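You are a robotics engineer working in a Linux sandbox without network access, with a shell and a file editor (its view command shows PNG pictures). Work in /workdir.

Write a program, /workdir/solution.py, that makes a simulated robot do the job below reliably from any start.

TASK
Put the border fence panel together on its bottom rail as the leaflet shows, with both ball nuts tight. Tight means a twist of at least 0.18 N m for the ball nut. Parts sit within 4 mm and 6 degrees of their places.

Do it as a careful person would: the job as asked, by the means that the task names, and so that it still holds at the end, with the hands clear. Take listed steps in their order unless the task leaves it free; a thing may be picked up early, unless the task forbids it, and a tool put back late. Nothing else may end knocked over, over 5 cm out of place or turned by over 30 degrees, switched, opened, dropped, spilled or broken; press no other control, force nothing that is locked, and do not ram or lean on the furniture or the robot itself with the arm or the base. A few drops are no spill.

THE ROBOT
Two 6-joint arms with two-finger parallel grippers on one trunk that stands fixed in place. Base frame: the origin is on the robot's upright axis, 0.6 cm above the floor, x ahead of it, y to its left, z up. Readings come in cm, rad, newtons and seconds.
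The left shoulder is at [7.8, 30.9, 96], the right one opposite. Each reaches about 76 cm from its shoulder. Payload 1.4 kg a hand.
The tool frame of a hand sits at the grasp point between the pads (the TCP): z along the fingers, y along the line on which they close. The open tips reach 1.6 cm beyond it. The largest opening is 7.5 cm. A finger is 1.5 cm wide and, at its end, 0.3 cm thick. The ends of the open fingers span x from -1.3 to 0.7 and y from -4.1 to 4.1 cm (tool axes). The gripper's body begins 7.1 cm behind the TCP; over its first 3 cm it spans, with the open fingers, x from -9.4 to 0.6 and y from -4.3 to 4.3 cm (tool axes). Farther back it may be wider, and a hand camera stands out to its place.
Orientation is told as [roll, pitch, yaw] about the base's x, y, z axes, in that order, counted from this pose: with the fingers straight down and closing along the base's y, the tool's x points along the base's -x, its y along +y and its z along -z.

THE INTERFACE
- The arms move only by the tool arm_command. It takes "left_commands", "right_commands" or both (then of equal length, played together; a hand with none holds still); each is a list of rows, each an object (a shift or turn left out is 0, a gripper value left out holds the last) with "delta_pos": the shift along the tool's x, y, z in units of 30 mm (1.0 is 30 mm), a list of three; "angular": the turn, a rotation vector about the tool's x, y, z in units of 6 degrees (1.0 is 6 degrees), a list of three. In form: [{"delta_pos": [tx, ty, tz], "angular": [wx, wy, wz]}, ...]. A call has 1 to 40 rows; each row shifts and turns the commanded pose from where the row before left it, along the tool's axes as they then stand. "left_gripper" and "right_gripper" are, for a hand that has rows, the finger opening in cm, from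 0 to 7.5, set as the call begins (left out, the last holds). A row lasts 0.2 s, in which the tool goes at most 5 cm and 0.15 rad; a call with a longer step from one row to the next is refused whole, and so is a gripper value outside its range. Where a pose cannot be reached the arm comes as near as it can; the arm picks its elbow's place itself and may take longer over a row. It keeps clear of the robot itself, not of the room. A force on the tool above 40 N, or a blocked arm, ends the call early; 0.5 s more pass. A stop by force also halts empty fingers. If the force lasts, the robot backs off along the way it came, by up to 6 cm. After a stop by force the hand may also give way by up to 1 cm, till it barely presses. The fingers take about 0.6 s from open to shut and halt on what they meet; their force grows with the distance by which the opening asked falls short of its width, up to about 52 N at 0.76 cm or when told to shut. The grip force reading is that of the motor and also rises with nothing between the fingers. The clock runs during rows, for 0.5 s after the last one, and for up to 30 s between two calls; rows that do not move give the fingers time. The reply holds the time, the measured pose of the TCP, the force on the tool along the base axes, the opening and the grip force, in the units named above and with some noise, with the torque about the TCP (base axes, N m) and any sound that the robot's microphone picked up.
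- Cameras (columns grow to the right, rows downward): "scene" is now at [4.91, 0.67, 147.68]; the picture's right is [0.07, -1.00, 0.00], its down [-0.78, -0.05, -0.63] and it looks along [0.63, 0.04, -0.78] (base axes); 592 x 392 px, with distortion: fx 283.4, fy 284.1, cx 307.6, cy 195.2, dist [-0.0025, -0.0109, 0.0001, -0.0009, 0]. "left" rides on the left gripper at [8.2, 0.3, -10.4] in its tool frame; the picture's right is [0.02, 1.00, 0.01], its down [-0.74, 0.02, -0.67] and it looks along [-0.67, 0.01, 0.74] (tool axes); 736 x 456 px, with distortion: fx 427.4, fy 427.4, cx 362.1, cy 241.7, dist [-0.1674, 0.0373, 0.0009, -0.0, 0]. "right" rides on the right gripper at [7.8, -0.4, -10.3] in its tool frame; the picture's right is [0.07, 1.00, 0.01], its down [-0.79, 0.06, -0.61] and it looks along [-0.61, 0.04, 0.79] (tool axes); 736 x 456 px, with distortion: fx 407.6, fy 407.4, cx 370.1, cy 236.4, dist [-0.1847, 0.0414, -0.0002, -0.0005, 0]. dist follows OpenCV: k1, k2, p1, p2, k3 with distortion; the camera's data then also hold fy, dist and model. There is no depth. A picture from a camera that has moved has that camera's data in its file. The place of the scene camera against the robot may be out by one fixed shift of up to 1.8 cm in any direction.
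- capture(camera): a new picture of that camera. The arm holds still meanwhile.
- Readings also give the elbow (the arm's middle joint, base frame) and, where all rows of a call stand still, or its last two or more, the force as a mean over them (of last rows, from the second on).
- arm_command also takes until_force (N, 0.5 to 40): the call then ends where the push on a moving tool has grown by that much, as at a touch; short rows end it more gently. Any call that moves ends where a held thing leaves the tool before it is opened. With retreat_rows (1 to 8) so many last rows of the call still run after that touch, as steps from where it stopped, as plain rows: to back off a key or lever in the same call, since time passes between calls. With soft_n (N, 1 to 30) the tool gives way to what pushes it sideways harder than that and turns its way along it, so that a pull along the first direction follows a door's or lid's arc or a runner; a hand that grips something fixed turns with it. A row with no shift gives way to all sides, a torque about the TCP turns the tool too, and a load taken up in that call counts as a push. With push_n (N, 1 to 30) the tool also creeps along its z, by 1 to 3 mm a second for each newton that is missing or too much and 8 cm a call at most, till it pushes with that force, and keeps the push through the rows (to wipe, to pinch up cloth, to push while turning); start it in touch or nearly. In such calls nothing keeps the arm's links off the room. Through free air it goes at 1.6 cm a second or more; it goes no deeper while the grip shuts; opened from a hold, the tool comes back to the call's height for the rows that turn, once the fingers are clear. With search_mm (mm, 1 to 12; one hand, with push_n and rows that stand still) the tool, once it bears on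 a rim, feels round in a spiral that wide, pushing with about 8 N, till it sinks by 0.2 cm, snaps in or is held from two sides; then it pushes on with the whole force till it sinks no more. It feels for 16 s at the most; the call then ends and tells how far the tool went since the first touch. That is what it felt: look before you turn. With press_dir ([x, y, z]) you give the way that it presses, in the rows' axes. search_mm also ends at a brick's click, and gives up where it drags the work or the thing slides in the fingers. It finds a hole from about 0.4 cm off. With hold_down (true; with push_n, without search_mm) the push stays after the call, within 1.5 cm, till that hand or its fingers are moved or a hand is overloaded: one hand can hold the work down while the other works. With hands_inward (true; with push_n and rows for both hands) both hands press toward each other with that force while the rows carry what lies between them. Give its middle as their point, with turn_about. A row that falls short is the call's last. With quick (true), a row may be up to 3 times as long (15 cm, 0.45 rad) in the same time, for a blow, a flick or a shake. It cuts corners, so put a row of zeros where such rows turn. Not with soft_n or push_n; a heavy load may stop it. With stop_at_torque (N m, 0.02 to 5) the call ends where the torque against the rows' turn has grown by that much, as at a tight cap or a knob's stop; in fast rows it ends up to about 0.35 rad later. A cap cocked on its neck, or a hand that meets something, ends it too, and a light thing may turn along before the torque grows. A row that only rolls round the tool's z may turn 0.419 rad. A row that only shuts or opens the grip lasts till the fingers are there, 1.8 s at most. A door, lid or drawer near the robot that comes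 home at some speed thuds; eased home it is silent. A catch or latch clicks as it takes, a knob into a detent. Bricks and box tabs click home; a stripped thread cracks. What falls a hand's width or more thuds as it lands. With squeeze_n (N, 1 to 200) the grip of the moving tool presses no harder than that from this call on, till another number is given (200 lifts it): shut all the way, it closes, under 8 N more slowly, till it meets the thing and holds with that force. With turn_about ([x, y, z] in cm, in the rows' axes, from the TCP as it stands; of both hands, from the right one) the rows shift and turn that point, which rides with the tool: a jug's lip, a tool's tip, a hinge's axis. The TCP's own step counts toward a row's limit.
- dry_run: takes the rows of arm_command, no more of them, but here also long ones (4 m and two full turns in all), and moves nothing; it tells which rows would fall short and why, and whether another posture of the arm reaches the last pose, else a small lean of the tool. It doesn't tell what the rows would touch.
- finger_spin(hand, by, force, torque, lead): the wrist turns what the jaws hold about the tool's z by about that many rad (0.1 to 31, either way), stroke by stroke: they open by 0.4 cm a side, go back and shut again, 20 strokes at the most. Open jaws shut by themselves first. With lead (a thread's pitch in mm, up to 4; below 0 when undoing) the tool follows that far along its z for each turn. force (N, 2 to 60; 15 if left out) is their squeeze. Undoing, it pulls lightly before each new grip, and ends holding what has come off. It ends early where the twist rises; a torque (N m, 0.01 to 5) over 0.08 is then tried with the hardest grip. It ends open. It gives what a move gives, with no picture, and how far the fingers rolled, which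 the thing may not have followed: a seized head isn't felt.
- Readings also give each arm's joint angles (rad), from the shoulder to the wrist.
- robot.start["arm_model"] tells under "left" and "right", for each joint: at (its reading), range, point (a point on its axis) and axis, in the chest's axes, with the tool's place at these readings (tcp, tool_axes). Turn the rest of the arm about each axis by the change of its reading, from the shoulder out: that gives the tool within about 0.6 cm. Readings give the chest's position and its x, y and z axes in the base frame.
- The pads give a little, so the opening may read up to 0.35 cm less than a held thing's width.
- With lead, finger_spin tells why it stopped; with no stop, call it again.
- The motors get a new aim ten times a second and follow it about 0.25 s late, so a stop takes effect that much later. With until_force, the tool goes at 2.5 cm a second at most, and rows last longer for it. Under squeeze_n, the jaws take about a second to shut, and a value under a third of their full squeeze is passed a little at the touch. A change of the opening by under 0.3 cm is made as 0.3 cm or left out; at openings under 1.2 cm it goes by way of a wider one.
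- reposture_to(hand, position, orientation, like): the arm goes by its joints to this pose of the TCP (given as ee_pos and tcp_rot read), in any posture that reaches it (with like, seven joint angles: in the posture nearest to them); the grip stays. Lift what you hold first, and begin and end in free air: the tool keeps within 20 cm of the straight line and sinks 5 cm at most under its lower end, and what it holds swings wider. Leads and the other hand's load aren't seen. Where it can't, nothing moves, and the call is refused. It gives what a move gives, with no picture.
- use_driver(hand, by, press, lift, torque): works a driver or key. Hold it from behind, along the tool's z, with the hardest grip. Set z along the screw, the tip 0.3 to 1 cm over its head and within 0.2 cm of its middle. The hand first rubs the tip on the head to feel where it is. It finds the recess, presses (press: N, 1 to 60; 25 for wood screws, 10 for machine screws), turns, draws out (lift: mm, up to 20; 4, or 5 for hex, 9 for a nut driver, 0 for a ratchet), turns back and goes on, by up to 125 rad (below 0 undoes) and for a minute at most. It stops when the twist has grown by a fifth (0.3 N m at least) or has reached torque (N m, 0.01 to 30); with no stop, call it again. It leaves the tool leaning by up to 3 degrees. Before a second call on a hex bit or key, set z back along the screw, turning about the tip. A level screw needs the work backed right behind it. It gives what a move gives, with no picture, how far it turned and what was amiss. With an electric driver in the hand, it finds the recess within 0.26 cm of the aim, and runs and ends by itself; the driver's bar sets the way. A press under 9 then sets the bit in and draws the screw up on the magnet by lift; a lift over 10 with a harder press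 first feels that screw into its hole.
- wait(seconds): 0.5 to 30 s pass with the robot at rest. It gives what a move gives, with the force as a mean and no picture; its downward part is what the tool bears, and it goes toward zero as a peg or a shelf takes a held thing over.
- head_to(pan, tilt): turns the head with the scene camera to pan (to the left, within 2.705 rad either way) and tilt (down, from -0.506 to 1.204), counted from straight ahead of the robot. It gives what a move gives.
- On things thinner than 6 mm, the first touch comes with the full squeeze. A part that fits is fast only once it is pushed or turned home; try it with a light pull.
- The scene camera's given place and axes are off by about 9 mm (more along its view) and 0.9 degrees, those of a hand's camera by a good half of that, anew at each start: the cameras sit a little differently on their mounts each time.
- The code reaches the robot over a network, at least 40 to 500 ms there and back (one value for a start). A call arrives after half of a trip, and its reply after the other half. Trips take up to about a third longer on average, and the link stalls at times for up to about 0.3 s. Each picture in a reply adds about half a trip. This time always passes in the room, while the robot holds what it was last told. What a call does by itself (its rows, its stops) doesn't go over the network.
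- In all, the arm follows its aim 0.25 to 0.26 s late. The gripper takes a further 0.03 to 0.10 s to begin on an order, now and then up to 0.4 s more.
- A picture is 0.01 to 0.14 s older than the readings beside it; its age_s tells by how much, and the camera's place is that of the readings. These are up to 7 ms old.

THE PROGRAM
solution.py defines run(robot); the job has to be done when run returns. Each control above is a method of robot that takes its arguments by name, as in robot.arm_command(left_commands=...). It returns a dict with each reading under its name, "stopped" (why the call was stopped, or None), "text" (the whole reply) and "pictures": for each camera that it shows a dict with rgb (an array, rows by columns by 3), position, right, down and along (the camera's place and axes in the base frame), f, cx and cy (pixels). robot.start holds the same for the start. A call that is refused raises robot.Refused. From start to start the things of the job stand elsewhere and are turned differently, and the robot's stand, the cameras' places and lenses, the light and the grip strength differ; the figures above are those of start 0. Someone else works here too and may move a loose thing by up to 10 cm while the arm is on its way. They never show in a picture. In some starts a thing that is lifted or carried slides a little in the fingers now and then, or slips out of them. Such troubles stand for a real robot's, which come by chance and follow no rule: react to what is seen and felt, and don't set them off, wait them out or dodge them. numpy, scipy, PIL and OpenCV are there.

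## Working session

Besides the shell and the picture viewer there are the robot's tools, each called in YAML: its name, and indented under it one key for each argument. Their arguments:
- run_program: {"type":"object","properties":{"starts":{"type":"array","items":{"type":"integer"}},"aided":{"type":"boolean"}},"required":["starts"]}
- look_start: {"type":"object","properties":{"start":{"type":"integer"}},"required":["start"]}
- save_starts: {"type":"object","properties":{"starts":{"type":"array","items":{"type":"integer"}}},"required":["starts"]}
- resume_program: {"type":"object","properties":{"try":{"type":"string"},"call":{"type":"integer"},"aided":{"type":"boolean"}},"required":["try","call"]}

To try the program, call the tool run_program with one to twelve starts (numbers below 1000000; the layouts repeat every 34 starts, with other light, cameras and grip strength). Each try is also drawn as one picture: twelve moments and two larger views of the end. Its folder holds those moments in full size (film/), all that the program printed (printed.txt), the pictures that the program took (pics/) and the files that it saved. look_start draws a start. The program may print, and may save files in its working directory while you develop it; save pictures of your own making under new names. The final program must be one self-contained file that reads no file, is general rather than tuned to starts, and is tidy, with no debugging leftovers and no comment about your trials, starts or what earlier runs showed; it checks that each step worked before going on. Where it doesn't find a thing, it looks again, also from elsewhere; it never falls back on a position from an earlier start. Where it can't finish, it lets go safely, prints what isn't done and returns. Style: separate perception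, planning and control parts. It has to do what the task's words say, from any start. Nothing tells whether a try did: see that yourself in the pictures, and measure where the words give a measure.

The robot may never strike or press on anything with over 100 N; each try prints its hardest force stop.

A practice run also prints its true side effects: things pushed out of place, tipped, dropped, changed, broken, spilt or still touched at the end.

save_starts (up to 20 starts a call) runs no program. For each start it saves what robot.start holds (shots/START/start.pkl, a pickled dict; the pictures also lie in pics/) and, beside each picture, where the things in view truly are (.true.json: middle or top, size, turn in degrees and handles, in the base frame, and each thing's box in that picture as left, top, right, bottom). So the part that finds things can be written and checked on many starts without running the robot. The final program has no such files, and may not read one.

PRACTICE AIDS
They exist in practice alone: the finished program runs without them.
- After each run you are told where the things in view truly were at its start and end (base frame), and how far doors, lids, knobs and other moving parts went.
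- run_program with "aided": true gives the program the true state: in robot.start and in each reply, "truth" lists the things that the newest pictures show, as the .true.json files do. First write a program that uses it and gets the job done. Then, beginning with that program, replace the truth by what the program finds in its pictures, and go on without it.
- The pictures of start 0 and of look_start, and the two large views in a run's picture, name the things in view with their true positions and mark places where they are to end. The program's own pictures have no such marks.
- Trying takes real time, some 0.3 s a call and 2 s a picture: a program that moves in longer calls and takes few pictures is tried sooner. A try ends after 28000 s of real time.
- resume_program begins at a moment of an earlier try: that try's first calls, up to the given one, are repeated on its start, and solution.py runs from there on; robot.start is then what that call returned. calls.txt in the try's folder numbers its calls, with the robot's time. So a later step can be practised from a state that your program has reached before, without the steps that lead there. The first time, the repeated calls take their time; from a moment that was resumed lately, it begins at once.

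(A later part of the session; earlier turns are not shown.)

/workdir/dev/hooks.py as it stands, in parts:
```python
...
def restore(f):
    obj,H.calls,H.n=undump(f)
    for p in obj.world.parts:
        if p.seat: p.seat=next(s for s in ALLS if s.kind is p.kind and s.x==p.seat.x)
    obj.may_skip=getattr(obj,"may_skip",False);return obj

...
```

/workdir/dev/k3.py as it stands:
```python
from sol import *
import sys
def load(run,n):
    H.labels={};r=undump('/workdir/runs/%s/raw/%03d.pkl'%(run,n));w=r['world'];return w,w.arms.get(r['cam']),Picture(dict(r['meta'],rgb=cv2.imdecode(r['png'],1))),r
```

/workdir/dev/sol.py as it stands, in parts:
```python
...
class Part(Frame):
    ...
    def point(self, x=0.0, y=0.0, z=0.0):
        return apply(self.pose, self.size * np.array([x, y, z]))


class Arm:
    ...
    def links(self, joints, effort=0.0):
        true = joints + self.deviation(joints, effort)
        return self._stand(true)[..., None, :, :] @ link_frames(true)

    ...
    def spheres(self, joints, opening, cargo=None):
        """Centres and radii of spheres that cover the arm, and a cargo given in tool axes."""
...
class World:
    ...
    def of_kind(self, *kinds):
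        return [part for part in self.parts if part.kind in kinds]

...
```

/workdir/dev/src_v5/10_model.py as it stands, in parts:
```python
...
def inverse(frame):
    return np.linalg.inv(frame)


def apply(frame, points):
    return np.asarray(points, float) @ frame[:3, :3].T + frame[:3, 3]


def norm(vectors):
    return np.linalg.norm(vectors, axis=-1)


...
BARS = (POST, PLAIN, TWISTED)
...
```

```bash
cd /workdir/dev; cat src/20_outline.py; grep -n "class Kind" -A62 src/10_model.py
```

```text
# =============================================================================
# Perception: fitting an outline to a picture
# =============================================================================

EDGE_NOISE = 0.6
OUTLINE_BIAS = 0.25
EDGE_DIRECTIONS = 12


class Picture:
    """A camera picture with its lens distortion taken out."""
    _maps = {}

    def __init__(self, shot):
        rows, columns = shot["rgb"].shape[:2]
        border = np.array((70, 30) if abs(shot["dist"][0]) > 0.05 else (0, 0))
        self.focal = shot["f"]
        axes = Rotation.from_matrix(np.array([shot["right"], shot["down"], shot["along"]]).T).as_matrix()
        self.told_pose = pose(axes, shot["position"])
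        self.centre = border + (shot["cx"], shot["cy"])
        key = (shot["f"], shot["cx"], shot["cy"])
        if key not in self._maps:
            lens = np.array([[shot["f"], 0, shot["cx"]], [0, shot["fy"], shot["cy"]], [0, 0, 1]])
            ideal = np.array([[self.focal, 0, self.centre[0]], [0, self.focal, self.centre[1]], [0, 0, 1]])
            size = (int(columns + 2 * border[0]), int(rows + 2 * border[1]))
            u, v = cv2.initUndistortRectifyMap(lens, np.array(shot["dist"], float), None, ideal, size, cv2.CV_32FC1)
            self._maps[key] = u, v, (u > 3) & (u < columns - 4) & (v > 3) & (v < rows - 4)
        u, v, self.valid = self._maps[key]
        self.rgb = cv2.remap(np.asarray(shot["rgb"], np.float32), u, v, cv2.INTER_CUBIC,
                             borderMode=cv2.BORDER_REPLICATE).clip(0, 255)

    def project(self, points):
        return self.focal * points[..., :2] / np.maximum(points[..., 2:], 0.5) + self.centre

    def ray(self, pixels):
        plane = (np.asarray(pixels, float) - self.centre) / self.focal
        return unit(np.concatenate([plane, np.ones_like(plane[..., :1])], axis=-1))

    def shows(self, points):
        column, row = np.round(self.project(points)).astype(int).T
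        rows, columns = self.valid.shape
        inside = (points[:, 2] > 2) & (row > 2) & (row < rows - 3) & (column > 2) & (column < columns - 3)
        return inside & self.valid[row * inside, column * inside]

    def sample(self, pixels, image=None):
        return cv2.remap(self.rgb if image is None else image, pixels.astype(np.float32), None,
                         cv2.INTER_LINEAR, borderMode=cv2.BORDER_REPLICATE)

    def edge_maps(self, low, high):
        """For a window, how clearly an edge of each direction runs through each pixel."""
        patch = cv2.GaussianBlur(self.rgb[low[1]:high[1], low[0]:high[0]], (0, 0), 1.1)
        dx, dy = cv2.Sobel(patch, -1, 1, 0) / 8, cv2.Sobel(patch, -1, 0, 1) / 8
        xx, yy, xy = (dx * dx).mean(axis=2), (dy * dy).mean(axis=2), (dx * dy).mean(axis=2)
        strength = np.sqrt(xx + yy)
        ridge = strength / (cv2.dilate(strength, np.ones((3, 3))) + 1e-3)
        strength = ridge ** 2 * np.maximum(strength - 0.5, 0) / (strength + 1.5)
        doubled = np.arctan2(2 * xy, xx - yy)
        angles = np.arange(EDGE_DIRECTIONS, dtype=np.float32) * np.float32(2 * np.pi / EDGE_DIRECTIONS)
        return strength * np.maximum(np.cos(doubled - angles[:, None, None]), 0) ** 2

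    def find_edges(self, pixels, normals, reach):
        """Distance along each normal to the likeliest edge, and whether there is one."""
        steps = np.arange(-reach - 1.5, reach + 1.6, 0.5)
        line = pixels[:, None] + normals[:, None] * steps[:, None]
        tangents = normals[:, None, ::-1] * (-1, 1)
        profile = sum(self.sample(line + offset * tangents) for offset in (-1.5, -0.5, 0.5, 1.5)) / 4
        light = (profile / 100) ** 2.2
        slope = light[:, 4:] + light[:, 3:-1] - light[:, 1:-3] - light[:, :-4]
        size = norm(slope)
        contrast = norm(profile[:, 5:-1] - profile[:, 1:-5]) / np.sqrt(3)
        peak = (size[:, 1:-1] >= size[:, 2:]) & (size[:, 1:-1] > size[:, :-2]) & (contrast > 2.5)
        steps = steps[3:-3]
        darker_inside = np.where(slope[:, 1:-1].sum(axis=2) > 0, 1, 0.7)
        merit = peak * darker_inside * contrast / (contrast + 12) * np.exp(-0.5 * (steps / reach) ** 2)
        best, each = merit.argmax(axis=1), np.arange(len(pixels))
        before, at, after = (size[each, best + k] for k in range(3))
        distance = steps[best] + 0.25 * (before - after) / np.minimum(before - 2 * at + after, -1e-9)
        found = peak[each, best]
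        return np.where(found, distance, 0), found * np.clip((contrast[each, best] - 2) / 4, 0, 1)


def slab_crossings(origin, points, slabs, margin=0.0):
    """Where the rays from origin to the points enter and leave each solid; 1 is at the point."""
    speed = ((points - origin) @ SLAB_NORMALS.T)[:, None]
    speed = np.where(np.abs(speed) < 1e-9, 1e-9, speed)
    start = SLAB_NORMALS @ origin
    one, other = (slabs[:, 0] - margin - start) / speed, (slabs[:, 1] + margin - start) / speed
    return np.minimum(one, other).max(axis=2), np.maximum(one, other).min(axis=2)


def emphasis(normals):
    """Weights for outline points by which the few at the ends of a slender thing count for more."""
    leverage = (normals @ np.linalg.inv(normals.T @ normals + np.eye(2)) * normals).sum(axis=1)
    weights = 1 / len(normals) + 0.3 * leverage
    return weights / weights.sum()


class Screen:
    """What may stand between a camera and the thing it looks at, in the camera's axes."""

    def __init__(self, solids=(), spheres=None):
        self.solids = [(inverse(frame), slabs, margin) for frame, slabs, margin in solids]
        self.spheres = np.zeros((0, 4)) if spheres is None else spheres

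    def hides(self, points):
        hidden = np.zeros(len(points), bool)
        for to_local, slabs, margin in self.solids:
            enter, leave = slab_crossings(to_local[:3, 3], apply(to_local, points), slabs, margin)
            hidden |= ((enter < leave) & (enter < 1) & (leave > 0)).any(axis=1)
        centres, radii = self.spheres[:, :3], self.spheres[:, 3]
        along = np.clip(points @ centres.T / (norm(points) ** 2)[:, None], 0, 1)
        return hidden | (norm(along[..., None] * points[:, None] - centres) < radii).any(axis=1)


@dataclass
class Fit:
    """A fitted outline: evidence on [twist, log size] in information form, and its quality."""
    change: np.ndarray
    information: np.ndarray
    pull: np.ndarray
    support: float
    surprise: float
    shown: float
    rows: np.ndarray = None
    floor: np.ndarray = None

    @property
    def merit(self):
        return self.support - 0.004 * self.surprise


class OutlineFitter:
    """Finds a shape in a picture near a predicted pose, within that pose's covariance."""

    def __init__(self, picture, shape, frame, size, covariance, screen):
        self.picture, self.shape, self.frame, self.size, self.screen = picture, shape, frame, size, screen
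        spread, axes = np.linalg.eigh(covariance)
        self.root = axes * np.sqrt(np.maximum(spread, 1e-14))
        self.spacing, self.shown = 4.0, 0.0

    def placed(self, change):
        return self.frame @ from_twist(change), self.size * np.exp(change[6])

    def outline(self, change):
        """Visible outline points in the shape's own axes, and their picture normals."""
        shape, (frame, size) = self.shape, self.placed(change)
        eye = inverse(frame)[:3, 3] / size
        facing = np.einsum("eij,ej->ei", shape.normals, unit(eye - shape.ends[:, 0]))
        edges = np.flatnonzero(np.where(shape.is_rim, facing[:, 0] > 0.25, facing.prod(axis=1) < 0))
        ends = self.picture.project(apply(frame, shape.ends[edges] * size))
        lengths = np.minimum(norm(ends[:, 1] - ends[:, 0]), 900) * np.where(shape.is_rim[edges], 1.5, 1) + 1e-6
        self.spacing = np.clip(lengths.sum() / 90, 1.2, 4.0)
        marks = np.r_[0, np.cumsum(lengths)]
        stations = np.arange(self.spacing / 2, marks[-1], self.spacing)
        index = np.searchsorted(marks, stations) - 1
        edges, length = edges[index], lengths[index]
        share = 0.5 + ((stations - marks[index]) / length - 0.5) * np.where(length > 6, 1 - 3 / length, 1)
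        start, run = shape.ends[edges, 0], shape.ends[edges, 1] - shape.ends[edges, 0]
        points = start + share[:, None] * run
        rim = shape.is_rim[edges]
        outward = np.where(rim[:, None], shape.normals[edges, 1], shape.normals[edges].sum(axis=1))
        plane = unit(np.cross(run, start - eye))
        plane *= np.sign((plane * outward).sum(axis=1))[:, None]
        beside = points + plane * (1.5 * norm(points - eye) / self.picture.focal)[:, None]
        enter, leave = slab_crossings(eye, beside, shape.slabs)
        crossed = (enter < leave) & (np.arange(len(shape.slabs)) != shape.owner[edges, None])
        keep = ~(crossed & ((enter < 1) | ~(rim[:, None] | shape.is_motley))).any(axis=1)
        seen = apply(frame, points * size)
        whole = keep.sum()
        keep &= self.picture.shows(seen)
        keep[keep] = ~self.screen.hides(seen[keep])
        self.shown = keep.sum() / max(whole, 1)
        return points[keep], unit((plane[keep] @ frame[:3, :3].T)[:, :2])

    def flow(self, change, points):
        """Pixels of the points, and how they move with the whitened unknowns."""
        frame, size = self.placed(change)
        points = points * size
        seen = apply(frame, points)
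        lens = np.zeros((len(points), 2, 3))
        lens[:, 0, 0] = lens[:, 1, 1] = 1
        lens[:, :, 2] = -seen[:, :2] / seen[:, 2:]
        slide = (lens * (self.picture.focal / seen[:, 2, None, None])) @ frame[:3, :3]
        rates = np.concatenate([slide, np.cross(points[:, None], slide), slide @ points[..., None]], axis=2)
        return self.picture.project(seen), rates @ self.root

    def coarse_guesses(self, points, normals):
        """Random search over the covariance, on edge maps that get sharper each round."""
        some = np.searchsorted(np.cumsum(emphasis(normals)), np.linspace(0.005, 0.995, min(90, len(points))))
        normals = normals[some]
        pixels, rates = self.flow(np.zeros(7), points[some])
        _, spread, ways = np.linalg.svd(np.einsum("ni,nik->nk", normals, rates), full_matrices=False)
        spread /= np.sqrt(len(some))
        if spread[0] < 0.8:
            return [np.zeros(7)]
        margin = 4 * norm(rates).max() + 8
        limit = np.array(self.picture.valid.shape[::-1])
        low = np.clip(pixels.min(axis=0) - margin, 0, limit - 8).astype(int)
        high = np.clip(pixels.max(axis=0) + margin, low + 8, limit).astype(int)
        maps = np.pad(self.picture.edge_maps(low, high), ((0, 0), (1, 1), (1, 1)))
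        direction = np.round(np.arctan2(normals[:, 1], normals[:, 0]) / np.pi * EDGE_DIRECTIONS).astype(int)
        flat_rates = rates.reshape(-1, 7).T.astype(np.float32)

        def cells(blur):
            return np.prod(np.maximum(1, 3.5 * spread / (blur + 0.7)))

        blur = next((b for b in (0, 1, 2, 3, 4, 6) if cells(b) < 5000), 8)
        random = np.random.default_rng(0)
        guesses = random.normal(0, 1.3, (int(np.clip(4 * cells(blur), 200, 30000)), 7)) * (spread > 0.3 * blur + 0.2)
        while True:
            wide = np.array([cv2.dilate(m, np.ones((2 * blur + 1,) * 2)) for m in maps])
            moved = ((guesses @ ways).astype(np.float32) @ flat_rates).reshape(len(guesses), -1, 2)
            spots = (moved + (pixels - low + 1.5).astype(np.float32)).astype(np.int32)
            merit = wide[direction % EDGE_DIRECTIONS, spots[..., 1].clip(0, wide.shape[1] - 1),
                         spots[..., 0].clip(0, wide.shape[2] - 1)].mean(axis=1) - 0.003 * norm(guesses) ** 2
            guesses = guesses[np.argsort(-merit)[:100]]
            if blur == 0:
                break
            stir = np.minimum(0.5 * (blur + 0.5) / (spread + 1e-9), 0.7) * (spread > 0.2)
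            guesses = np.r_[guesses, np.repeat(guesses, 25, axis=0) + random.normal(0, 1, (2500, 7)) * stir]
            blur //= 2
        distinct = []
        for guess in guesses:
            if all(norm((guess - other) * spread) > 2.5 for other in distinct):
                distinct.append(guess)
        return [guess @ ways for guess in distinct[:3]]

    def refine(self, whitened):
        """Robust Gauss-Newton steps on the distances between outline and picture edges."""
        unknowns = np.r_[whitened, 0]
        for step, reach in enumerate((4, 3, 2.5, 2, 2)):
            change = self.root @ unknowns[:7]
            if step in (0, 2):
                points, normals = self.outline(change)
                if len(points) < 12:
                    return None
            pixels, rates = self.flow(change, points)
            rates = np.c_[np.einsum("ni,nik->nk", normals, rates), np.full(len(points), OUTLINE_BIAS)]
            distance, trust = self.picture.find_edges(pixels, normals, reach)
            target = distance + rates @ unknowns
            for _ in range(4):
                miss = target - rates @ unknowns
                weight = trust / (1 + (miss / (0.4 * reach)) ** 2) ** 2 * self.spacing / (4 * EDGE_NOISE ** 2)
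                information, pull = (rates.T * weight) @ rates, (rates.T * weight) @ target
                unknowns = np.linalg.solve(information + np.eye(8), pull)
        support = emphasis(normals) @ (trust * np.exp(-0.5 * ((target - rates @ unknowns) / 0.7) ** 4))
        via_bias = information[:7, 7] / (information[7, 7] + 1)
        information, pull = information[:7, :7] - np.outer(via_bias, information[7, :7]), pull[:7] - via_bias * pull[7]
        unroot = np.linalg.inv(self.root)
        return Fit(self.root @ unknowns[:7], unroot.T @ information @ unroot, unroot.T @ pull,
                   support, unknowns @ unknowns, self.shown)

    def promise(self):
        """The information on the twist that a picture from here would give."""
        points, normals = self.outline(np.zeros(7))
        if len(points) < 25:
            return np.zeros((6, 6))
        rates = np.einsum("ni,nik->nk", normals, self.flow(np.zeros(7), points)[1]) @ np.linalg.inv(self.root)
        rates = (rates - rates.mean(axis=0))[:, :6]
        return rates.T @ rates * self.spacing / (8 * EDGE_NOISE ** 2)

    def fit(self):
        """The best fit, or None where too little of the shape is in view."""
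        points, normals = self.outline(np.zeros(7))
        if len(points) < 20:
            return None
        fits = [self.refine(guess) for guess in self.coarse_guesses(points, normals)]
        return max(filter(None, fits), key=lambda fit: fit.merit, default=None)
373:class Kind:
374-    """A sort of thing: how it looks, its turning symmetry, how many the kit has, its width in
375-    the grip, its mass in kg, and the leans in which it can lie besides standing upright."""
376-    name: str
377-    shape: Shape
378-    material: str
379-    period: float
380-    count: int = 1
381-    width: float = 0.0
382-    mass: float = 0.0
383-    leans: tuple = ()
384-
385-    @functools.lru_cache(maxsize=64)
386-    def resting(self, leaning, size):
387-        """The pose in which it rests with this lean, with its middle over the origin."""
388-        turned = turn(Y, leaning)
389-        lowest = min(apply(turned, solid)[:, 2].min() for solid in self.shape.solids)
390-        return shift(*-size * np.r_[apply(turned, self.shape.centre)[:2], lowest]) @ turned
391-
392-
393-BOTTOM_RAIL = Kind("bottom rail", bottom_rail_shape(), "steel", np.pi)
394-SHOE = Kind("picket shoe", shoe_shape(), "iron", QUARTER, 4, 2.8, 0.05, (QUARTER, np.pi))
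395-PLAIN = Kind("plain picket", picket_shape(PLAIN_LENGTH), "steel", QUARTER, 2, 1.2, 0.22, (QUARTER,))
396-TWISTED = Kind("twisted picket", picket_shape(TWISTED_LENGTH, (6.1, 15.45)), "steel", QUARTER, 2, 1.2, 0.24, (QUARTER,))
397-POST = Kind("end post", post_shape(), "steel", QUARTER, 2, 2.0, 0.15, (QUARTER,))
398-TOP_RAIL = Kind("punched top rail", top_rail_shape(), "steel", np.pi, 1, 2.5, 0.4)
399-NUT = Kind("ball nut", nut_shape(), "iron", 15 * DEG, 2, 2 * BALL_RADIUS, 0.12, (79 * DEG, 45 * DEG))
400-FINIAL = Kind("bud finial", finial_shape(), "brass", QUARTER, 4, 2.0, 0.07, (88.5 * DEG,))
401-RACK = Kind("bar rack", loaded_rack_shape(), "wood", 2 * np.pi)
402-BOARD = Kind("board", board_shape(), "wood", 2 * np.pi)
403-LEAFLET = Kind("leaflet", leaflet_shape(), "paper", 2 * np.pi)
404-BARS = (POST, PLAIN, TWISTED)
405-FIXTURES = (BOTTOM_RAIL, LEAFLET, RACK, BOARD)
406-SMALL_KINDS = (SHOE, NUT, FINIAL)
407-LOOSE_KINDS = (*BARS, TOP_RAIL, *SMALL_KINDS)
408-
409-# Sections of a finger: z, back x, front x, inner and outer y from the opening.
410-FINGER_SECTIONS = np.array([
411-    (-7.0, -9.4, 0.8, 0.1, 2.0), (-4.3, -9.4, 0.8, 0.1, 2.0), (-3.2, -5.85, 0.70, 0.40, 1.49),
412-    (-2.0, -3.95, 0.67, 0.20, 1.0), (-0.9, -2.65, 0.65, 0.06, 0.65), (0.3, -1.55, 0.63, 0.0, 0.495),
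413-    (1.48, -0.5, 0.6, 0.0, 0.29), (1.63, -0.35, 0.5, 0.04, 0.27)])
414-FULL_OPENING, PALM = 7.5, -5.7
415-
416-
417-@functools.lru_cache(maxsize=16)
418-def hand_shape(opening):
419-    """The fingers, whose ends have an outline, and the body behind them."""
420-    shape = Shape()
421-    for side in (1, -1):
422-        rings = [ring(z, (front - back) / 2, (outer - inner) / 2, x=(front + back) / 2,
423-                      y=side * (opening + inner + outer) / 2) for z, back, front, inner, outer in FINGER_SECTIONS]
424-        shape.skin(rings[4:], foot=False).skin(rings[2:5], foot=False, head=False).skin(rings[:3], outline=False)
425-    return shape.solid([(-9, 5.1, 4.4), (PALM, 5.1, 4.4)], outline=False, x=-4.3).finish()
426-
427-
428-def hand_spheres(opening, camera):
429-    """Rows of x, y, z and radius that cover the gripper and its camera, in tool axes."""
430-    spheres = []
431-    for z in (1.4, 0.7, 0.0, -0.9, -1.9, -3.0, -4.8):
432-        back, front, inner, outer = (np.interp(z, FINGER_SECTIONS[:, 0], c) for c in FINGER_SECTIONS[:, 1:].T)
433-        radius = outer / 2
434-        for x in np.linspace(back + radius, front - radius, max(2, round((front - back) / (0.6 + radius)))):
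435-            spheres += [(x, side * (opening / 2 + radius), z, radius) for side in (1, -1)]
```

```bash
cd /workdir/dev; grep -E "MOVE|SETBACK|PUT|!!" ../runs/044_start7/log.txt | head -44 | cut -c1-190; echo; grep -E "MOVE|SETBACK|PUT|!!" ../runs/044_start38/log.txt | grep -B1 -A6 "top rail" | head -14| cut -c1-190;  echo; grep -E "MOVE|SETBACK|PUT|!!" ../runs/044_start6/log.txt | head -22 | cut -c1-150
```

```text
[113 345] MOVE picket shoe left [26.33  2.29 75.88] cost 0.0 hold [ 0.   -0.49  1.87] tilt 22 open 4.3 -8.4
[123 373] MOVE picket shoe left [26.12  2.36 79.35] cost 0.0 hold [-0.01 -0.51  1.86] tilt 22 open 3.8 -8.4
[135 392] PUT picket shoe (-8.4, np.float64(0.25)) true [-8.34  0.1   4.48] yaw 0 tilt 0 | believed [-8.39  0.06  4.53] yaw -0.2 lean 0.2
[136 392] MOVE picket shoe left [47.02 43.8  75.9 ] cost 0.0 hold [ 0.48 -0.    1.87] tilt 22 open 4.3 -2.8
[146 418] MOVE picket shoe left [46.87 43.71 79.29] cost 0.0 hold [ 0.48 -0.    1.82] tilt 22 open 3.8 -2.8
[157 445] PUT picket shoe (-2.8, np.float64(0.15)) true [-2.81  0.    4.48] yaw 0 tilt 0 | believed [-2.81 -0.    4.5 ] yaw -0.0 lean 0.2
[158 445] MOVE picket shoe left [44.37 55.73 75.93] cost 0.0 hold [0.72 0.   1.8 ] tilt 34 open 4.3 2.8
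[170 475] MOVE picket shoe left [44.58 55.77 78.82] cost 0.1 hold [ 1.22 -0.01  2.03] tilt 54 open 3.8 2.8
[188 525] PUT picket shoe (2.8, np.float64(0.71)) true [ 2.71 -0.42  4.48] yaw 0 tilt 0 | believed [ 2.7  -0.21  4.39] yaw -0.2 lean 0.4
[189 525] MOVE picket shoe left [72.78 37.23 75.89] cost 1.6 hold [ 0.93 -0.    1.65] tilt 46 open 4.3 8.4
[200 563] SETBACK the fingers do not get round the picket shoe
[201 563] MOVE picket shoe left [72.77 37.23 75.89] cost 2.5 hold [ 0.93 -0.    1.65] tilt 46 open 4.3 8.4
[212 588] SETBACK the fingers do not get round the picket shoe
[213 588] MOVE picket shoe left [72.76 37.22 75.89] cost 2.9 hold [ 0.93 -0.    1.65] tilt 46 open 3.6 8.4
[223 620] SETBACK the fingers do not get round the picket shoe
[224 620] MOVE picket shoe left [72.8  37.24 75.88] cost 3.4 hold [ 0.93 -0.    1.65] tilt 46 open 4.3 8.4
[239 652] MOVE picket shoe left [73.4  37.42 78.97] cost 0.1 hold [1.34 0.06 1.46] tilt 47 open 3.8 8.4
[263 718] PUT picket shoe (8.4, np.float64(0.38)) true [ 8.44 -0.1   4.48] yaw 1 tilt 0 | believed [ 8.35 -0.1   4.47] yaw 0.8 lean 0.6
[264 718] MOVE plain picket left [53.04 19.17 85.36] cost 0.0 hold [-0.   -0.19 13.8 ] tilt 28 open 2.8 -8.4
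[280 751] MOVE plain picket left [52.97 19.12 92.15] cost 0.0 hold [-0.01 -0.23 13.36] tilt 28 open 2.3 -8.4
[301 787] PUT plain picket (-8.4, np.float64(0.22)) true [-8.44  0.   10.94] yaw 0 tilt 0 | believed [-8.39  0.16 10.88] yaw -0.1 lean 0.8
[302 787] MOVE twisted picket left [50.27 26.22 86.23] cost 0.0 hold [ 0.26 -0.   16.45] tilt 40 open 2.8 -2.8
[313 809] MOVE twisted picket left [50.13 26.15 93.82] cost 0.0 hold [ 0.2  -0.01 16.59] tilt 41 open 2.3 -2.8
[333 841] PUT twisted picket (-2.8, np.float64(0.35)) true [-2.71  0.   11.99] yaw -1 tilt 0 | believed [-2.79  0.16 11.84] yaw -0.5 lean 0.5
[334 841] MOVE twisted picket left [52.58 30.32 86.29] cost 0.1 hold [ 0.   -0.32 16.39] tilt 52 open 2.8 2.8
[346 862] MOVE twisted picket left [52.3  30.41 93.67] cost 0.1 hold [-0.   -0.17 16.39] tilt 53 open 2.3 2.8
[369 904] PUT twisted picket (2.8, np.float64(0.57)) true [ 2.81  0.   11.99] yaw 0 tilt 0 | believed [ 2.8   0.   11.95] yaw -0.2 lean 1.0
[481 1240] MOVE end post left [43.75 23.36 84.66] cost 0.0 hold [ 0.   -0.15 12.87] tilt 22 open 3.5 -14.0
[492 1262] MOVE end post left [43.58 23.33 91.75] cost 0.0 hold [ 0.   -0.16 12.9 ] tilt 21 open 3.1 -14.0
[505 1286] PUT end post (-14.0, np.float64(0.13)) true [-13.97   0.    10.21] yaw 0 tilt 0 | believed [-13.94  -0.    10.16] yaw 1.1 lean 0.4
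[506 1286] MOVE end post left [43.43 31.04 84.66] cost 0.9 hold [-0.   -0.36 10.27] tilt 64 open 3.5 14.0
[517 1314] MOVE end post left [43.29 30.98 91.8 ] cost 0.7 hold [-0.   -0.29 10.32] tilt 65 open 3.1 14.0
[533 1353] PUT end post (14.0, np.float64(0.15)) true [14.07 -0.1  10.21] yaw 0 tilt 0 | believed [14.01  0.03 10.2 ] yaw 0.1 lean 0.0
[549 1399] MOVE plain picket left [60.82 36.57 75.64] cost 1.4 hold [-1.28  0.   13.81] tilt 74 open 2.8 [45.63 48.35 75.63]
[568 1426] MOVE plain picket left [63.18 37.43 83.49] cost 2.4 hold [-0.58  0.   15.6 ] tilt 72 open 2.3 [37.   48.   75.05]
[577 1442] !! arm_command None heard: thud
[580 1443] SETBACK the plain picket is not where it was put
[598 1484] MOVE plain picket left [42.06 39.52 76.48] cost 0.4 hold [-1.25  0.   10.77] tilt 58 open 2.8 8.4
[612 1504] MOVE plain picket left [42.06 39.45 83.99] cost 0.4 hold [-1.24  0.01 10.88] tilt 63 open 2.3 8.4
[630 1534] PUT plain picket (8.4, np.float64(0.19)) true [ 8.44 -0.1  10.94] yaw 1 tilt 0 | believed [ 8.42  0.09 10.98] yaw 0.1 lean 0.3
[631 1534] MOVE punched top rail right [ 42.64 -26.85  77.65] cost 0.4 hold [-2.15 -0.    0.72] tilt 34 open 4.0 0
[643 1560] MOVE punched top rail right [ 42.39 -26.84  80.92] cost 0.2 hold [-2.19 -0.01  0.75] tilt 34 open 3.6 0
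[674 1601] PUT punched top rail (0, np.float64(0.55)) true [-0.1   0.   17.62] yaw 0 tilt 0 | believed [-0.29  0.07 17.7 ] yaw 0.8 lean 2.7
[675 1601] MOVE ball nut left [ 28.04 -15.28  76.44] cost 0.3 hold [-0.4  -0.    2.57] tilt 90 open 4.7 -14.0

[347 626] PUT end post (14.0, np.float64(0.44)) true [13.94  0.06 10.28] yaw 0 tilt 0 | believed [14.03  0.   10.24] yaw 0.0 lean 0.7
[348 626] MOVE punched top rail left [ 38.44 -16.07  76.01] cost 0.6 hold [ 1.17 -0.    0.71] tilt 34 open 4.0 0
[359 646] MOVE punched top rail left [ 38.3  -16.05  79.26] cost 0.1 hold [1.19 0.   0.59] tilt 34 open 3.5 0
[360 649] !! arm_command stopped in row 4 (left hand): the held thing left the tool; the commanded pose is now the measured one stopped in row 4 (left hand): the held thing left the tool; th
[361 653] SETBACK the punched top rail is not in the fingers
[369 670] MOVE punched top rail left [ 38.31 -15.96  76.06] cost 0.6 hold [1.17 0.   0.71] tilt 34 open 4.0 0
[384 702] MOVE punched top rail left [ 38.22 -15.85  79.06] cost 0.1 hold [ 1.18 -0.    0.63] tilt 34 open 3.5 0
[420 748] PUT punched top rail (0, np.float64(0.17)) true [-0.1   0.04 17.59] yaw 0 tilt 0 | believed [-0.13  0.02 17.61] yaw 0.1 lean 0.7
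[421 748] MOVE ball nut right [ 41.57 -48.22  75.07] cost 4.3 hold [-0.39 -0.01  2.63] tilt 75 open 3.9 [23.17 -7.25 74.7 ]
[432 776] MOVE ball nut right [ 41.4  -48.13  78.38] cost 1.2 hold [-0.19 -0.08  2.74] tilt 74 open 4.0 [25.38  1.14 74.7 ]
[443 805] PUT ball nut None true [43.84  4.95  1.48] yaw 8 tilt 79 | believed [  2.48 -16.3    1.47] yaw 30.7 lean 79.1
[444 805] MOVE ball nut left [26.99  0.05 75.08] cost 0.3 hold [-0.36  0.02  2.69] tilt 65 open 4.6 -14.0
[457 834] MOVE ball nut left [27.03 -0.03 78.48] cost 0.1 hold [-0.46  0.03  2.75] tilt 65 open 4.0 -14.0
[487 884] PUT ball nut (-14.0, np.float64(0.57)) true [-14.     0.08  20.98] yaw -23 tilt 0 | believed [-13.97   0.05  20.98] yaw -8.6 lean 0.1

[62 194] MOVE picket shoe left [49.13 18.45 75.99] cost 0.0 hold [ 0.27 -0.02  2.01] tilt 14 open 4.5 -8.4
[74 220] MOVE picket shoe left [49.16 18.32 79.21] cost 0.0 hold [ 0.2  -0.    1.96] tilt 13 open 4.0 -8.4
[87 238] PUT picket shoe (-8.4, np.float64(0.26)) true [-8.4   0.1   4.39] yaw 0 tilt 0 | believed [-8.4   0.06  4.53] yaw -0.1 lean 0.3
[88 238] MOVE picket shoe left [43.7  42.82 76.38] cost 0.3 hold [-0.   -0.9   1.65] tilt 46 open 4.5 -2.8
[98 262] MOVE picket shoe left [43.7  42.83 79.73] cost 0.0 hold [-0.01 -0.76  1.55] tilt 46 open 4.0 -2.8
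[113 295] PUT picket shoe (-2.8, np.float64(0.2)) true [-2.83  0.1   4.39] yaw 1 tilt 0 | believed [-2.85  0.02  4.49] yaw 0.6 lean 0.9
[114 295] MOVE picket shoe right [42.38 23.32 76.4 ] cost 2.0 hold [0.49 0.85 1.55] tilt 52 open 4.7 2.8
[127 324] MOVE picket shoe right [42.14 23.17 79.57] cost 0.1 hold [0.01 1.31 1.62] tilt 52 open 4.0 2.8
[140 351] PUT picket shoe (2.8, np.float64(0.34)) true [2.83 0.   4.39] yaw -1 tilt 0 | believed [ 2.78 -0.1   4.47] yaw -1.0 lean 0.1
[141 351] MOVE picket shoe left [54.38 34.45 76.51] cost 5.3 hold [-0.14  0.26  1.96] tilt 6 open 3.8 [35.   10.   74.54]
[152 375] MOVE picket shoe left [54.33 34.32 80.25] cost 1.0 hold [-0.09  0.06  1.79] tilt 5 open 4.0 [35.    4.   74.54]
[163 405] PUT picket shoe None true [ -4.37 -11.87   0.78] yaw 29 tilt 0 | believed [ -4.5  -11.86   0.93] yaw 28.6 lean 0.2
[164 405] MOVE picket shoe right [34.9   4.28 75.51] cost 0.0 hold [-0.   -0.22  1.87] tilt 10 open 4.5 8.4
[176 434] MOVE picket shoe right [34.76  4.12 78.76] cost 0.0 hold [ 0.   -0.17  1.79] tilt 10 open 4.0 8.4
[188 452] PUT picket shoe (8.4, np.float64(0.15)) true [8.39 0.1  4.39] yaw 0 tilt 0 | believed [ 8.42 -0.01  4.49] yaw 0.0 lean 0.1
[189 452] MOVE plain picket left [49.92 41.82 85.6 ] cost 0.0 hold [ 0.   -0.26 14.68] tilt 40 open 2.8 -8.4
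[200 473] MOVE plain picket left [49.91 41.77 92.85] cost 0.0 hold [ 0.   -0.13 14.66] tilt 40 open 2.4 -8.4
[222 517] PUT plain picket (-8.4, np.float64(0.14)) true [-8.4  -0.   10.93] yaw 0 tilt 0 | believed [-8.44 -0.05 10.95] yaw -0.2 lean 0.3
[223 517] MOVE plain picket left [51.04 23.98 85.6 ] cost 0.1 hold [ 0.   -0.31 14.62] tilt 52 open 2.8 8.4
[235 538] MOVE plain picket left [50.89 23.99 92.94] cost 0.1 hold [-0.   -0.37 14.57] tilt 53 open 2.4 8.4
[259 584] PUT plain picket (8.4, np.float64(0.29)) true [ 8.2   0.09 10.93] yaw 0 tilt 1 | believed [ 8.2  -0.13 10.94] yaw -0.3 lean 1.5
[260 584] MOVE twisted picket left [50.65 29.89 86.59] cost 0.0 hold [-0.   -0.22 17.57] tilt 34 open 2.8 -2.8
```

```bash
cd /workdir/dev; ./R 044_start7 189 242 "CHECK" 170; cat src/50_plan.py
```

```text
[189 525] MOVE picket shoe left [72.78 37.23 75.89] cost 1.6 hold [ 0.93 -0.    1.65] tilt 46 open 4.3 8.4
[189 525] pic 54 scene  !bo:0.99/1 !pu:0.86/13 !fi:0.89/0 !fi:0.95/0 !nu:0.78/0 !po:0.60/0 !pl:0.77/1 !tw:0.86/3 !tw:0.91/1 !fi:0.77/0 !nu:1.00/0 !sh:0.84/0 !pl:0.88/6
[192 543] pic 55 left d0.01/0.21 sh:0.88/0
[193 553]    settle 1 0.76 [0.11 0.3  0.02] -> [-0.09  0.01 -0.16] F [4.  0.7 0.2]
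[199 561]    settle 5 13.65 [-0.55 -0.19 -1.83] -> [-0.63  0.08 -1.65] F [-2.4 -0.1  6.7]
[200 563] SETBACK the fingers do not get round the picket shoe
[201 563] MOVE picket shoe left [72.77 37.23 75.89] cost 2.5 hold [ 0.93 -0.    1.65] tilt 46 open 4.3 8.4
[201 563] pic 56 scene  !bo:0.95/4 !ba:0.86/2 !bo:0.99/1 !pu:0.86/14 !fi:0.89/0 !fi:0.96/0 !nu:0.78/0 !po:0.79/1 !pl:0.93/1 !tw:0.63/2 !tw:0.91/2 !po:0.82/1 !fi:0.77/0 !n
[203 567] pic 57 left d0.03/0.20 sh:0.88/0
[205 578]    settle 2 0.50 [0.33 0.02 0.49] -> [-0.06  0.02 -0.13] F [-2.9 -0.5 -1.6]
[211 586]    settle 5 13.72 [-0.75 -0.13 -1.9 ] -> [-0.78 -0.31 -1.57] F [-10.2  -0.6  10.6]
[212 588] SETBACK the fingers do not get round the picket shoe
[213 588] MOVE picket shoe left [72.76 37.22 75.89] cost 2.9 hold [ 0.93 -0.    1.65] tilt 46 open 3.6 8.4
[213 588] pic 58 scene  !bo:0.95/4 !ba:0.88/1 !bo:0.94/3 !pu:0.87/14 !fi:0.87/0 !fi:0.96/0 !nu:0.76/0 !po:0.84/2 !pl:0.96/1 !tw:0.70/2 !tw:0.81/2 !po:0.81/1 !fi:0.77/0 !n
[215 593] pic 59 left d0.11/0.21 sh:0.87/1
[216 610]    settle 1 0.72 [ 0.21 -0.04  0.48] -> [ 0.12 -0.1  -0.05] F [-3.5 -0.5 -0.8]
[222 618]    settle 5 9.98 [-0.34 -0.11 -1.62] -> [-0.36 -0.13 -1.24] F [-4.7 -0.8 11.9]
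[223 620] SETBACK the fingers do not get round the picket shoe
[224 620] MOVE picket shoe left [72.8  37.24 75.88] cost 3.4 hold [ 0.93 -0.    1.65] tilt 46 open 4.3 8.4
[224 620] pic 60 scene  !bo:0.96/3 !ba:0.84/1 !bo:0.99/1 !pu:0.86/13 !fi:0.86/0 !fi:0.97/0 !nu:0.76/0 !po:0.82/2 !pl:0.96/1 !tw:0.74/2 !tw:0.83/1 !po:0.83/1 !fi:0.78/0 !n
[226 626] pic 61 left d0.08/0.21 sh:0.77/1
[228 641]    settle 2 0.62 [0.28 0.22 0.3 ] -> [ 0.12 -0.01  0.08] F [-5.8 -1.7 -0.7]
[233 647]    settle 4 1.62 [ 0.22 -0.15  0.25] -> [-0.1  -0.02  0.18] F [ 0.2  0.7 -1.9]
[239 652] pic 62 left d0.04/0.21 sh:0.98/20
[239 652] MOVE picket shoe left [73.4  37.42 78.97] cost 0.1 hold [1.34 0.06 1.46] tilt 47 open 3.8 8.4


# =============================================================================
# Planning: room to move, and paths through it
# =============================================================================

JOINT_LEVERS = np.array([55, 50, 40, 25, 22, 12])
TRAVEL_MARGIN = 2.4


def cargo_spheres(kind, size, in_tool):
    """Rows of x, y, z and radius that cover a part which has this pose in the tool."""
    spheres = []
    for low, high in kind.shape.boxes * size:
        half = (high - low) / 2
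        radius = 0.95 * norm(np.sort(half)[:2])
        reach = np.eye(3)[half.argmax()] * max(half.max() - 0.7 * radius, 0)
        for share in np.linspace(-1, 1, int(1.5 * norm(reach) / radius) + 2):
            spheres.append((*apply(in_tool, (low + high) / 2 + share * reach), radius))
    return np.array(spheres)


class Room:
    """What one arm has to keep clear of, now or when some more seats are filled.
    Each box has a factor on the margin that it needs."""

    def __init__(self, world, arm, without=(), partner=True, filled=()):
        self.arm = arm
        boxes = [(np.eye(4), (-50, -150, 0), (200, 150, world.bench), 0.35)]
        boxes += [(np.eye(4), low, high, 1.5) for low, high in ROBOT_BODY.boxes]
        boxes += [(world.table.pose, *box, 0.5) for box in world.clutter]
        boxes += [(world.on_rail(seat.x, seat.z), *box, 1.0) for seat in filled for box in seat.kind.shape.boxes * world.size]
        for part in world.parts:
            if part not in without and part.parent is not arm:
                for low, high in part.shape.boxes * part.size:
                    is_support = part.kind is BOTTOM_RAIL or (part.kind in (RACK, BOARD) and low[2] == 0)
                    boxes.append((part.pose, low, high, 0.35 if is_support else 1.0))
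        frames, lows, highs, cares = (np.array(column, np.float32) for column in zip(*boxes))
        to_local = inverse(frames @ shift(*(lows + highs).T / 2)).astype(np.float32)
        self.to_local, self.halves, self.cares = to_local[:, :3], (highs - lows)[..., None] / 2, cares[:, None]
        self.is_flat = (highs - lows)[:, :2].min(axis=1) > 12
        self.balls = np.array([(6, 30 * side, 94, 6.0) for side in SIDES.values()])
        if partner:
            self.add_arm(world.other(arm))

    def add_arm(self, arm, lowered=0):
        self.balls = np.r_[self.balls, np.column_stack(arm.spheres(arm.joints, arm.opening)) - (0, 0, lowered, 0)]

    def box_distances(self, points):
        """Rows: boxes. Columns: points."""
        local = self.to_local @ np.vstack([points.T, np.ones(len(points))]).astype(np.float32)
        outside = np.maximum(np.abs(local, out=local) - self.halves, 0, out=local)
        return np.sqrt(np.einsum("bin,bin->bn", outside, outside))

    def gaps(self, points, radii, least_care=0.0):
        """The clearance of each sphere, divided by the factor of what is nearest."""
        to_boxes = (self.box_distances(points) - radii) / np.maximum(self.cares, least_care)
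        to_balls = (cdist(points, self.balls[:, :3]) - self.balls[:, 3]).min(axis=1) - radii
        return np.minimum(to_boxes.min(axis=0), to_balls / 2)

    def ease(self, joints, opening, cargo=None, travelling=False):
        """For each row of joint angles, the clearance as a share of the margin that is wanted."""
        if len(joints) > 60:
            return np.concatenate([self.ease(some, opening, cargo, travelling) for some in np.array_split(joints, 2)])
        centres, radii = self.arm.spheres(joints, opening, cargo)
        first = len(LINK_SPHERES)
        gaps = self.gaps(centres.reshape(-1, 3), np.tile(radii, len(joints)), 0.8 * travelling).reshape(len(joints), -1)
        own = (norm(centres[:, first:, None] - centres[:, None, :4]) - radii[:4]).min(axis=2) - radii[first:]
        gaps[:, first:] = np.minimum(gaps[:, first:], own)
        if travelling:
            return np.minimum(gaps[:, 2:].min(axis=1) / TRAVEL_MARGIN, 0.3 + self.leeway(joints, opening))
        wanted = np.minimum(0.4 + 0.08 * norm(centres[0] - self.arm.links(joints[0])[6, :3, 3]) - 0.04 * opening, 2.0)
        return np.minimum((gaps / wanted)[:, 2:].min(axis=1), 2 * self.leeway(joints, opening))

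    def leeway(self, joints, opening):
        """How much nearer to its plate the robot lets the hand come, which it judges by its own readings."""
        spheres, (low, high) = guard_spheres(opening, self.arm.camera.local), ROBOT_BODY.boxes[0]
        centres = (self.arm.nominal_foot @ forward(joints)[:, None] @ shift(*spheres[:, :3].T))[..., :3, 3]
        return (norm(np.maximum(low - centres, centres - high).clip(min=0)) - spheres[:, 3]).min(axis=1)


class PathFinder:
    """Bidirectional random trees in joint space. Long parts are carried nearly level."""

    def __init__(self, world, arm, goal, demand=1.0):
        self.arm, self.room, self.demand = arm, Room(world, arm), demand
        self.ends = np.array([arm.joints, goal])
        self.cargo = self.upright = None
        if arm.load:
            in_tool = arm.load.local
            self.cargo = cargo_spheres(arm.load.kind, world.size, in_tool)
            if arm.load.kind in (*BARS, TOP_RAIL):
                self.upright = in_tool[:3, 2]
                self.most_lean = self.leans(self.ends).max() + 0.4
        self.end_ease = self.room.ease(self.ends, arm.opening, self.cargo, True)
        self.least_room = min(0.03, self.arm.joint_room(self.ends).min() - 0.001)

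    def leans(self, joints):
        return np.arccos(np.clip(self.arm.links(joints)[:, 6, 2, :3] @ self.upright, -1, 1))

    def allows(self, joints):
        good = self.arm.joint_room(joints) >= self.least_room
        if self.upright is not None:
            good &= self.leans(joints) < self.most_lean
        if good.any():
            from_ends = norm((joints[good, None] - self.ends) * JOINT_LEVERS)
            needed = np.minimum(1, (self.end_ease - 0.1 + 0.05 * from_ends).min(axis=1))
            ease = self.room.ease(joints[good], self.arm.opening, self.cargo, True)
            good[good] = ease >= np.minimum(needed, needed * self.demand)
        return good

    def advance(self, start, goal):
        """The farthest allowed point on the straight way, and whether that is the goal."""
        way = np.linspace(start, goal, int(norm((goal - start) * JOINT_LEVERS) / 1.5) + 3)
        for first in range(1, len(way), 15):
            good = self.allows(way[first:first + 15])
            if not good.all():
                return way[max(first + good.argmin() - 2, 0)], False
        return goal, True

    def shorten(self, path):
        for _ in range(2):
            rest = [point for a, b in zip(path, path[1:]) for point in np.linspace(a, b, 4)[1:]]
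            path = path[:1]
            while rest:
                index = next((k for k in range(len(rest) - 1, 0, -1) if self.advance(path[-1], rest[k])[1]), 0)
                path, rest = path + [rest[index]], rest[index + 1:]
            path.reverse()
        return path

    def find(self):
        """Joint angles from the present ones to the goal, or None."""
        start, goal = self.ends
        if self.advance(start, goal)[1]:
            return [start, goal]
        random = np.random.default_rng(0)
        samples = start + random.uniform(-0.2, 1.2, (1500, 1)).clip(0, 1) * (goal - start)
        samples += random.normal(0, 1, samples.shape) * random.uniform(3, 22, (len(samples), 1)) / JOINT_LEVERS
        trees = [[[start]], [[goal]]]
        batches = (batch[self.allows(batch)] for batch in np.split(samples, 30))
        for count, sample in enumerate(itertools.islice(itertools.chain.from_iterable(batches), 200)):
            for tree in trees[::-1 if count % 2 else 1]:
                branch = min(tree, key=lambda each: norm((each[-1] - sample) * JOINT_LEVERS))
                sample, joined = self.advance(branch[-1], sample)
                tree.append(branch + [sample])
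            if joined:
                return self.shorten(trees[0][-1] + trees[1][-1][-2::-1])
        return None


def plan_path(world, arm, goal):
    return PathFinder(world, arm, goal).find() or PathFinder(world, arm, goal, 0.5).find()
```

```bash
cd /workdir/dev; export OMP_NUM_THREADS=1; grep -n "LINK_SPHERES =" -B3 -A12 src/10_model.py; grep AUDIT ../runs/044_start7/log.txt | cut -c1-300; python3 - <<'E'
from k3 import *
j=restore('/workdir/runs/044_start7/ck_200.pkl');w=j.world;arm=w.arms['left']
for p in w.of_kind(*BARS): print(p.kind.name,p.centre,p.certainty)
rows=[l.split() for l in open('/workdir/runs/044_start7/joints.txt')]
for r in rows:
    if int(r[0]) in (193,199,211,222,228,233):
        q=np.array(r[5:11],float);c,rad=arm.spheres(q,4.3);L=arm.links(q)
        print(r[0],q,'elbow',L[2,:3,3],'wrist',L[3,:3,3],L[4,:3,3])
        for p in w.of_kind(*BARS):
            top=p.point(z=p.shape.extent[2]);d=norm(c-top)-rad;k=d.argmin()
            if d[k]<6: print('   ',p.kind.name,top,'gap %.1f'%d[k],k,'in link2',apply(inverse(L[2]),top),'link3',apply(inverse(L[3]),top),'link4',apply(inverse(L[4]),top))
for n in (56,58,60,61,62):
    w,a,pic,r=load('044_start7',n);print(n,[(t['name'][:2],t['centre'],t['tilt']) for t in r['truth'] if 'picket' in t['name'][5:] ])
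E
```

```text
451-ROBOT_BODY = Shape().solid([(70, 17, 42), (90, 17, 42)], x=-3).solid([(90, 9.5, 12), (140, 9.5, 12)], x=-2.5).finish()
452-
453-# Link number, then x, y, z and radius in that link's axes.
454:LINK_SPHERES = np.array(
455-    [(1, 0, 0, z, 4.2) for z in (7, 14, 21, 27)] + [(2, x, 0, 6, 3.8) for x in (2, 8, 13.5, 19, 24.5)]
456-    + [(3, 3.0, 0, 4.5, 4.0), (3, 7.4, 0, 5.2, 3.6), (3, 7.4, 0, 7.5, 3.6)])
[112 345] AUDIT k 0.961/0.959 worst 0.2; MISS plain picket [50. 36.]; +nut[ 51. -43.] 79; +nut[ 28. -15.] 79
end post [43.41 30.99 84.66] 2
plain picket [53.02 19.15 85.37] 2
twisted picket [52.55 30.29 86.3 ] 2
twisted picket [50.25 26.19 86.24] 2
end post [43.68 23.3  84.68] 2
plain picket [ 19.83 -35.86  75.63] 0
193 [ 0.12  1.07 -0.5   0.13 -0.02  0.06] elbow [ 31.74  32.8  108.43] wrist [ 55.39  35.6  100.12] [60.73 36.23 95.04]
    twisted picket [52.57 30.28 96.62] gap 3.2 8 in link2 [23.53 -4.95  1.19] link3 [-0.09 -4.95 -4.9 ] link4 [-7.41 -5.06 -4.9 ]
199 [ 0.12  1.25 -0.76  0.2  -0.04  0.06] elbow [ 33.61  33.   104.09] wrist [57.83 35.86 97.64] [63.2  36.48 92.59]
    twisted picket [52.57 30.28 96.62] gap 2.4 7 in link2 [19.83 -4.92  2.29] link3 [-3.59 -4.92 -4.76] link4 [-10.83  -5.27  -4.76]
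211 [ 0.12  1.27 -0.8   0.23 -0.03  0.06] elbow [ 33.76  33.06 103.59] wrist [58.11 35.96 97.66] [63.45 36.59 92.57]
    twisted picket [52.57 30.28 96.62] gap 2.5 7 in link2 [19.5  -4.98  2.24] link3 [-3.77 -4.98 -5.  ] link4 [-11.06  -5.22  -5.  ]
222 [ 0.11  1.28 -0.82  0.27 -0.02  0.06] elbow [ 33.86  32.97 103.3 ] wrist [58.3  35.79 97.73] [63.51 36.38 92.5 ]
    twisted picket [52.57 30.28 96.62] gap 2.4 7 in link2 [19.34 -4.81  2.18] link3 [-3.7  -4.81 -5.25] link4 [-11.02  -4.99  -5.25]
228 [ 0.12  1.08 -0.52  0.14 -0.04  0.07] elbow [ 31.86  32.92 108.18] wrist [ 55.56  35.83 100.05] [60.89 36.48 94.96]
    twisted picket [52.57 30.28 96.62] gap 3.4 8 in link2 [23.28 -5.14  1.14] link3 [-0.28 -5.14 -5.  ] link4 [-7.51 -5.38 -5.  ]
233 [ 0.12  1.3  -0.81  0.23 -0.04  0.07] elbow [ 33.96  33.07 102.93] wrist [58.2  35.95 96.6 ] [63.47 36.57 91.44]
    twisted picket [52.57 30.28 96.62] gap 2.0 7 in link2 [18.98 -4.97  3.04] link3 [-4.49 -4.97 -4.37] link4 [-11.69  -5.43  -4.37]
56 [('pl', [57.7, 36.2, 78.2], 107), ('tw', [52.8, 30.4, 86.2], 0), ('tw', [50.5, 26.3, 86.2], 0), ('pl', [53.2, 19.2, 85.2], 0)]
58 [('pl', [60.3, 36.5, 77.8], 104), ('tw', [52.8, 30.4, 86.2], 0), ('tw', [50.5, 26.3, 86.2], 0), ('pl', [53.2, 19.2, 85.2], 0)]
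60 [('pl', [62.7, 36.7, 77.5], 102), ('tw', [52.8, 30.4, 86.2], 0), ('tw', [50.5, 26.3, 86.2], 0), ('pl', [53.2, 19.2, 85.2], 0)]
61 [('pl', [62.7, 36.7, 77.5], 102), ('tw', [52.8, 30.4, 86.2], 0), ('tw', [50.5, 26.3, 86.2], 0), ('pl', [53.2, 19.2, 85.2], 0)]
62 [('pl', [63.5, 36.8, 76.1], 93), ('tw', [52.8, 30.4, 86.2], 0), ('tw', [50.5, 26.3, 86.2], 0), ('pl', [53.2, 19.2, 85.2], 0)]
```

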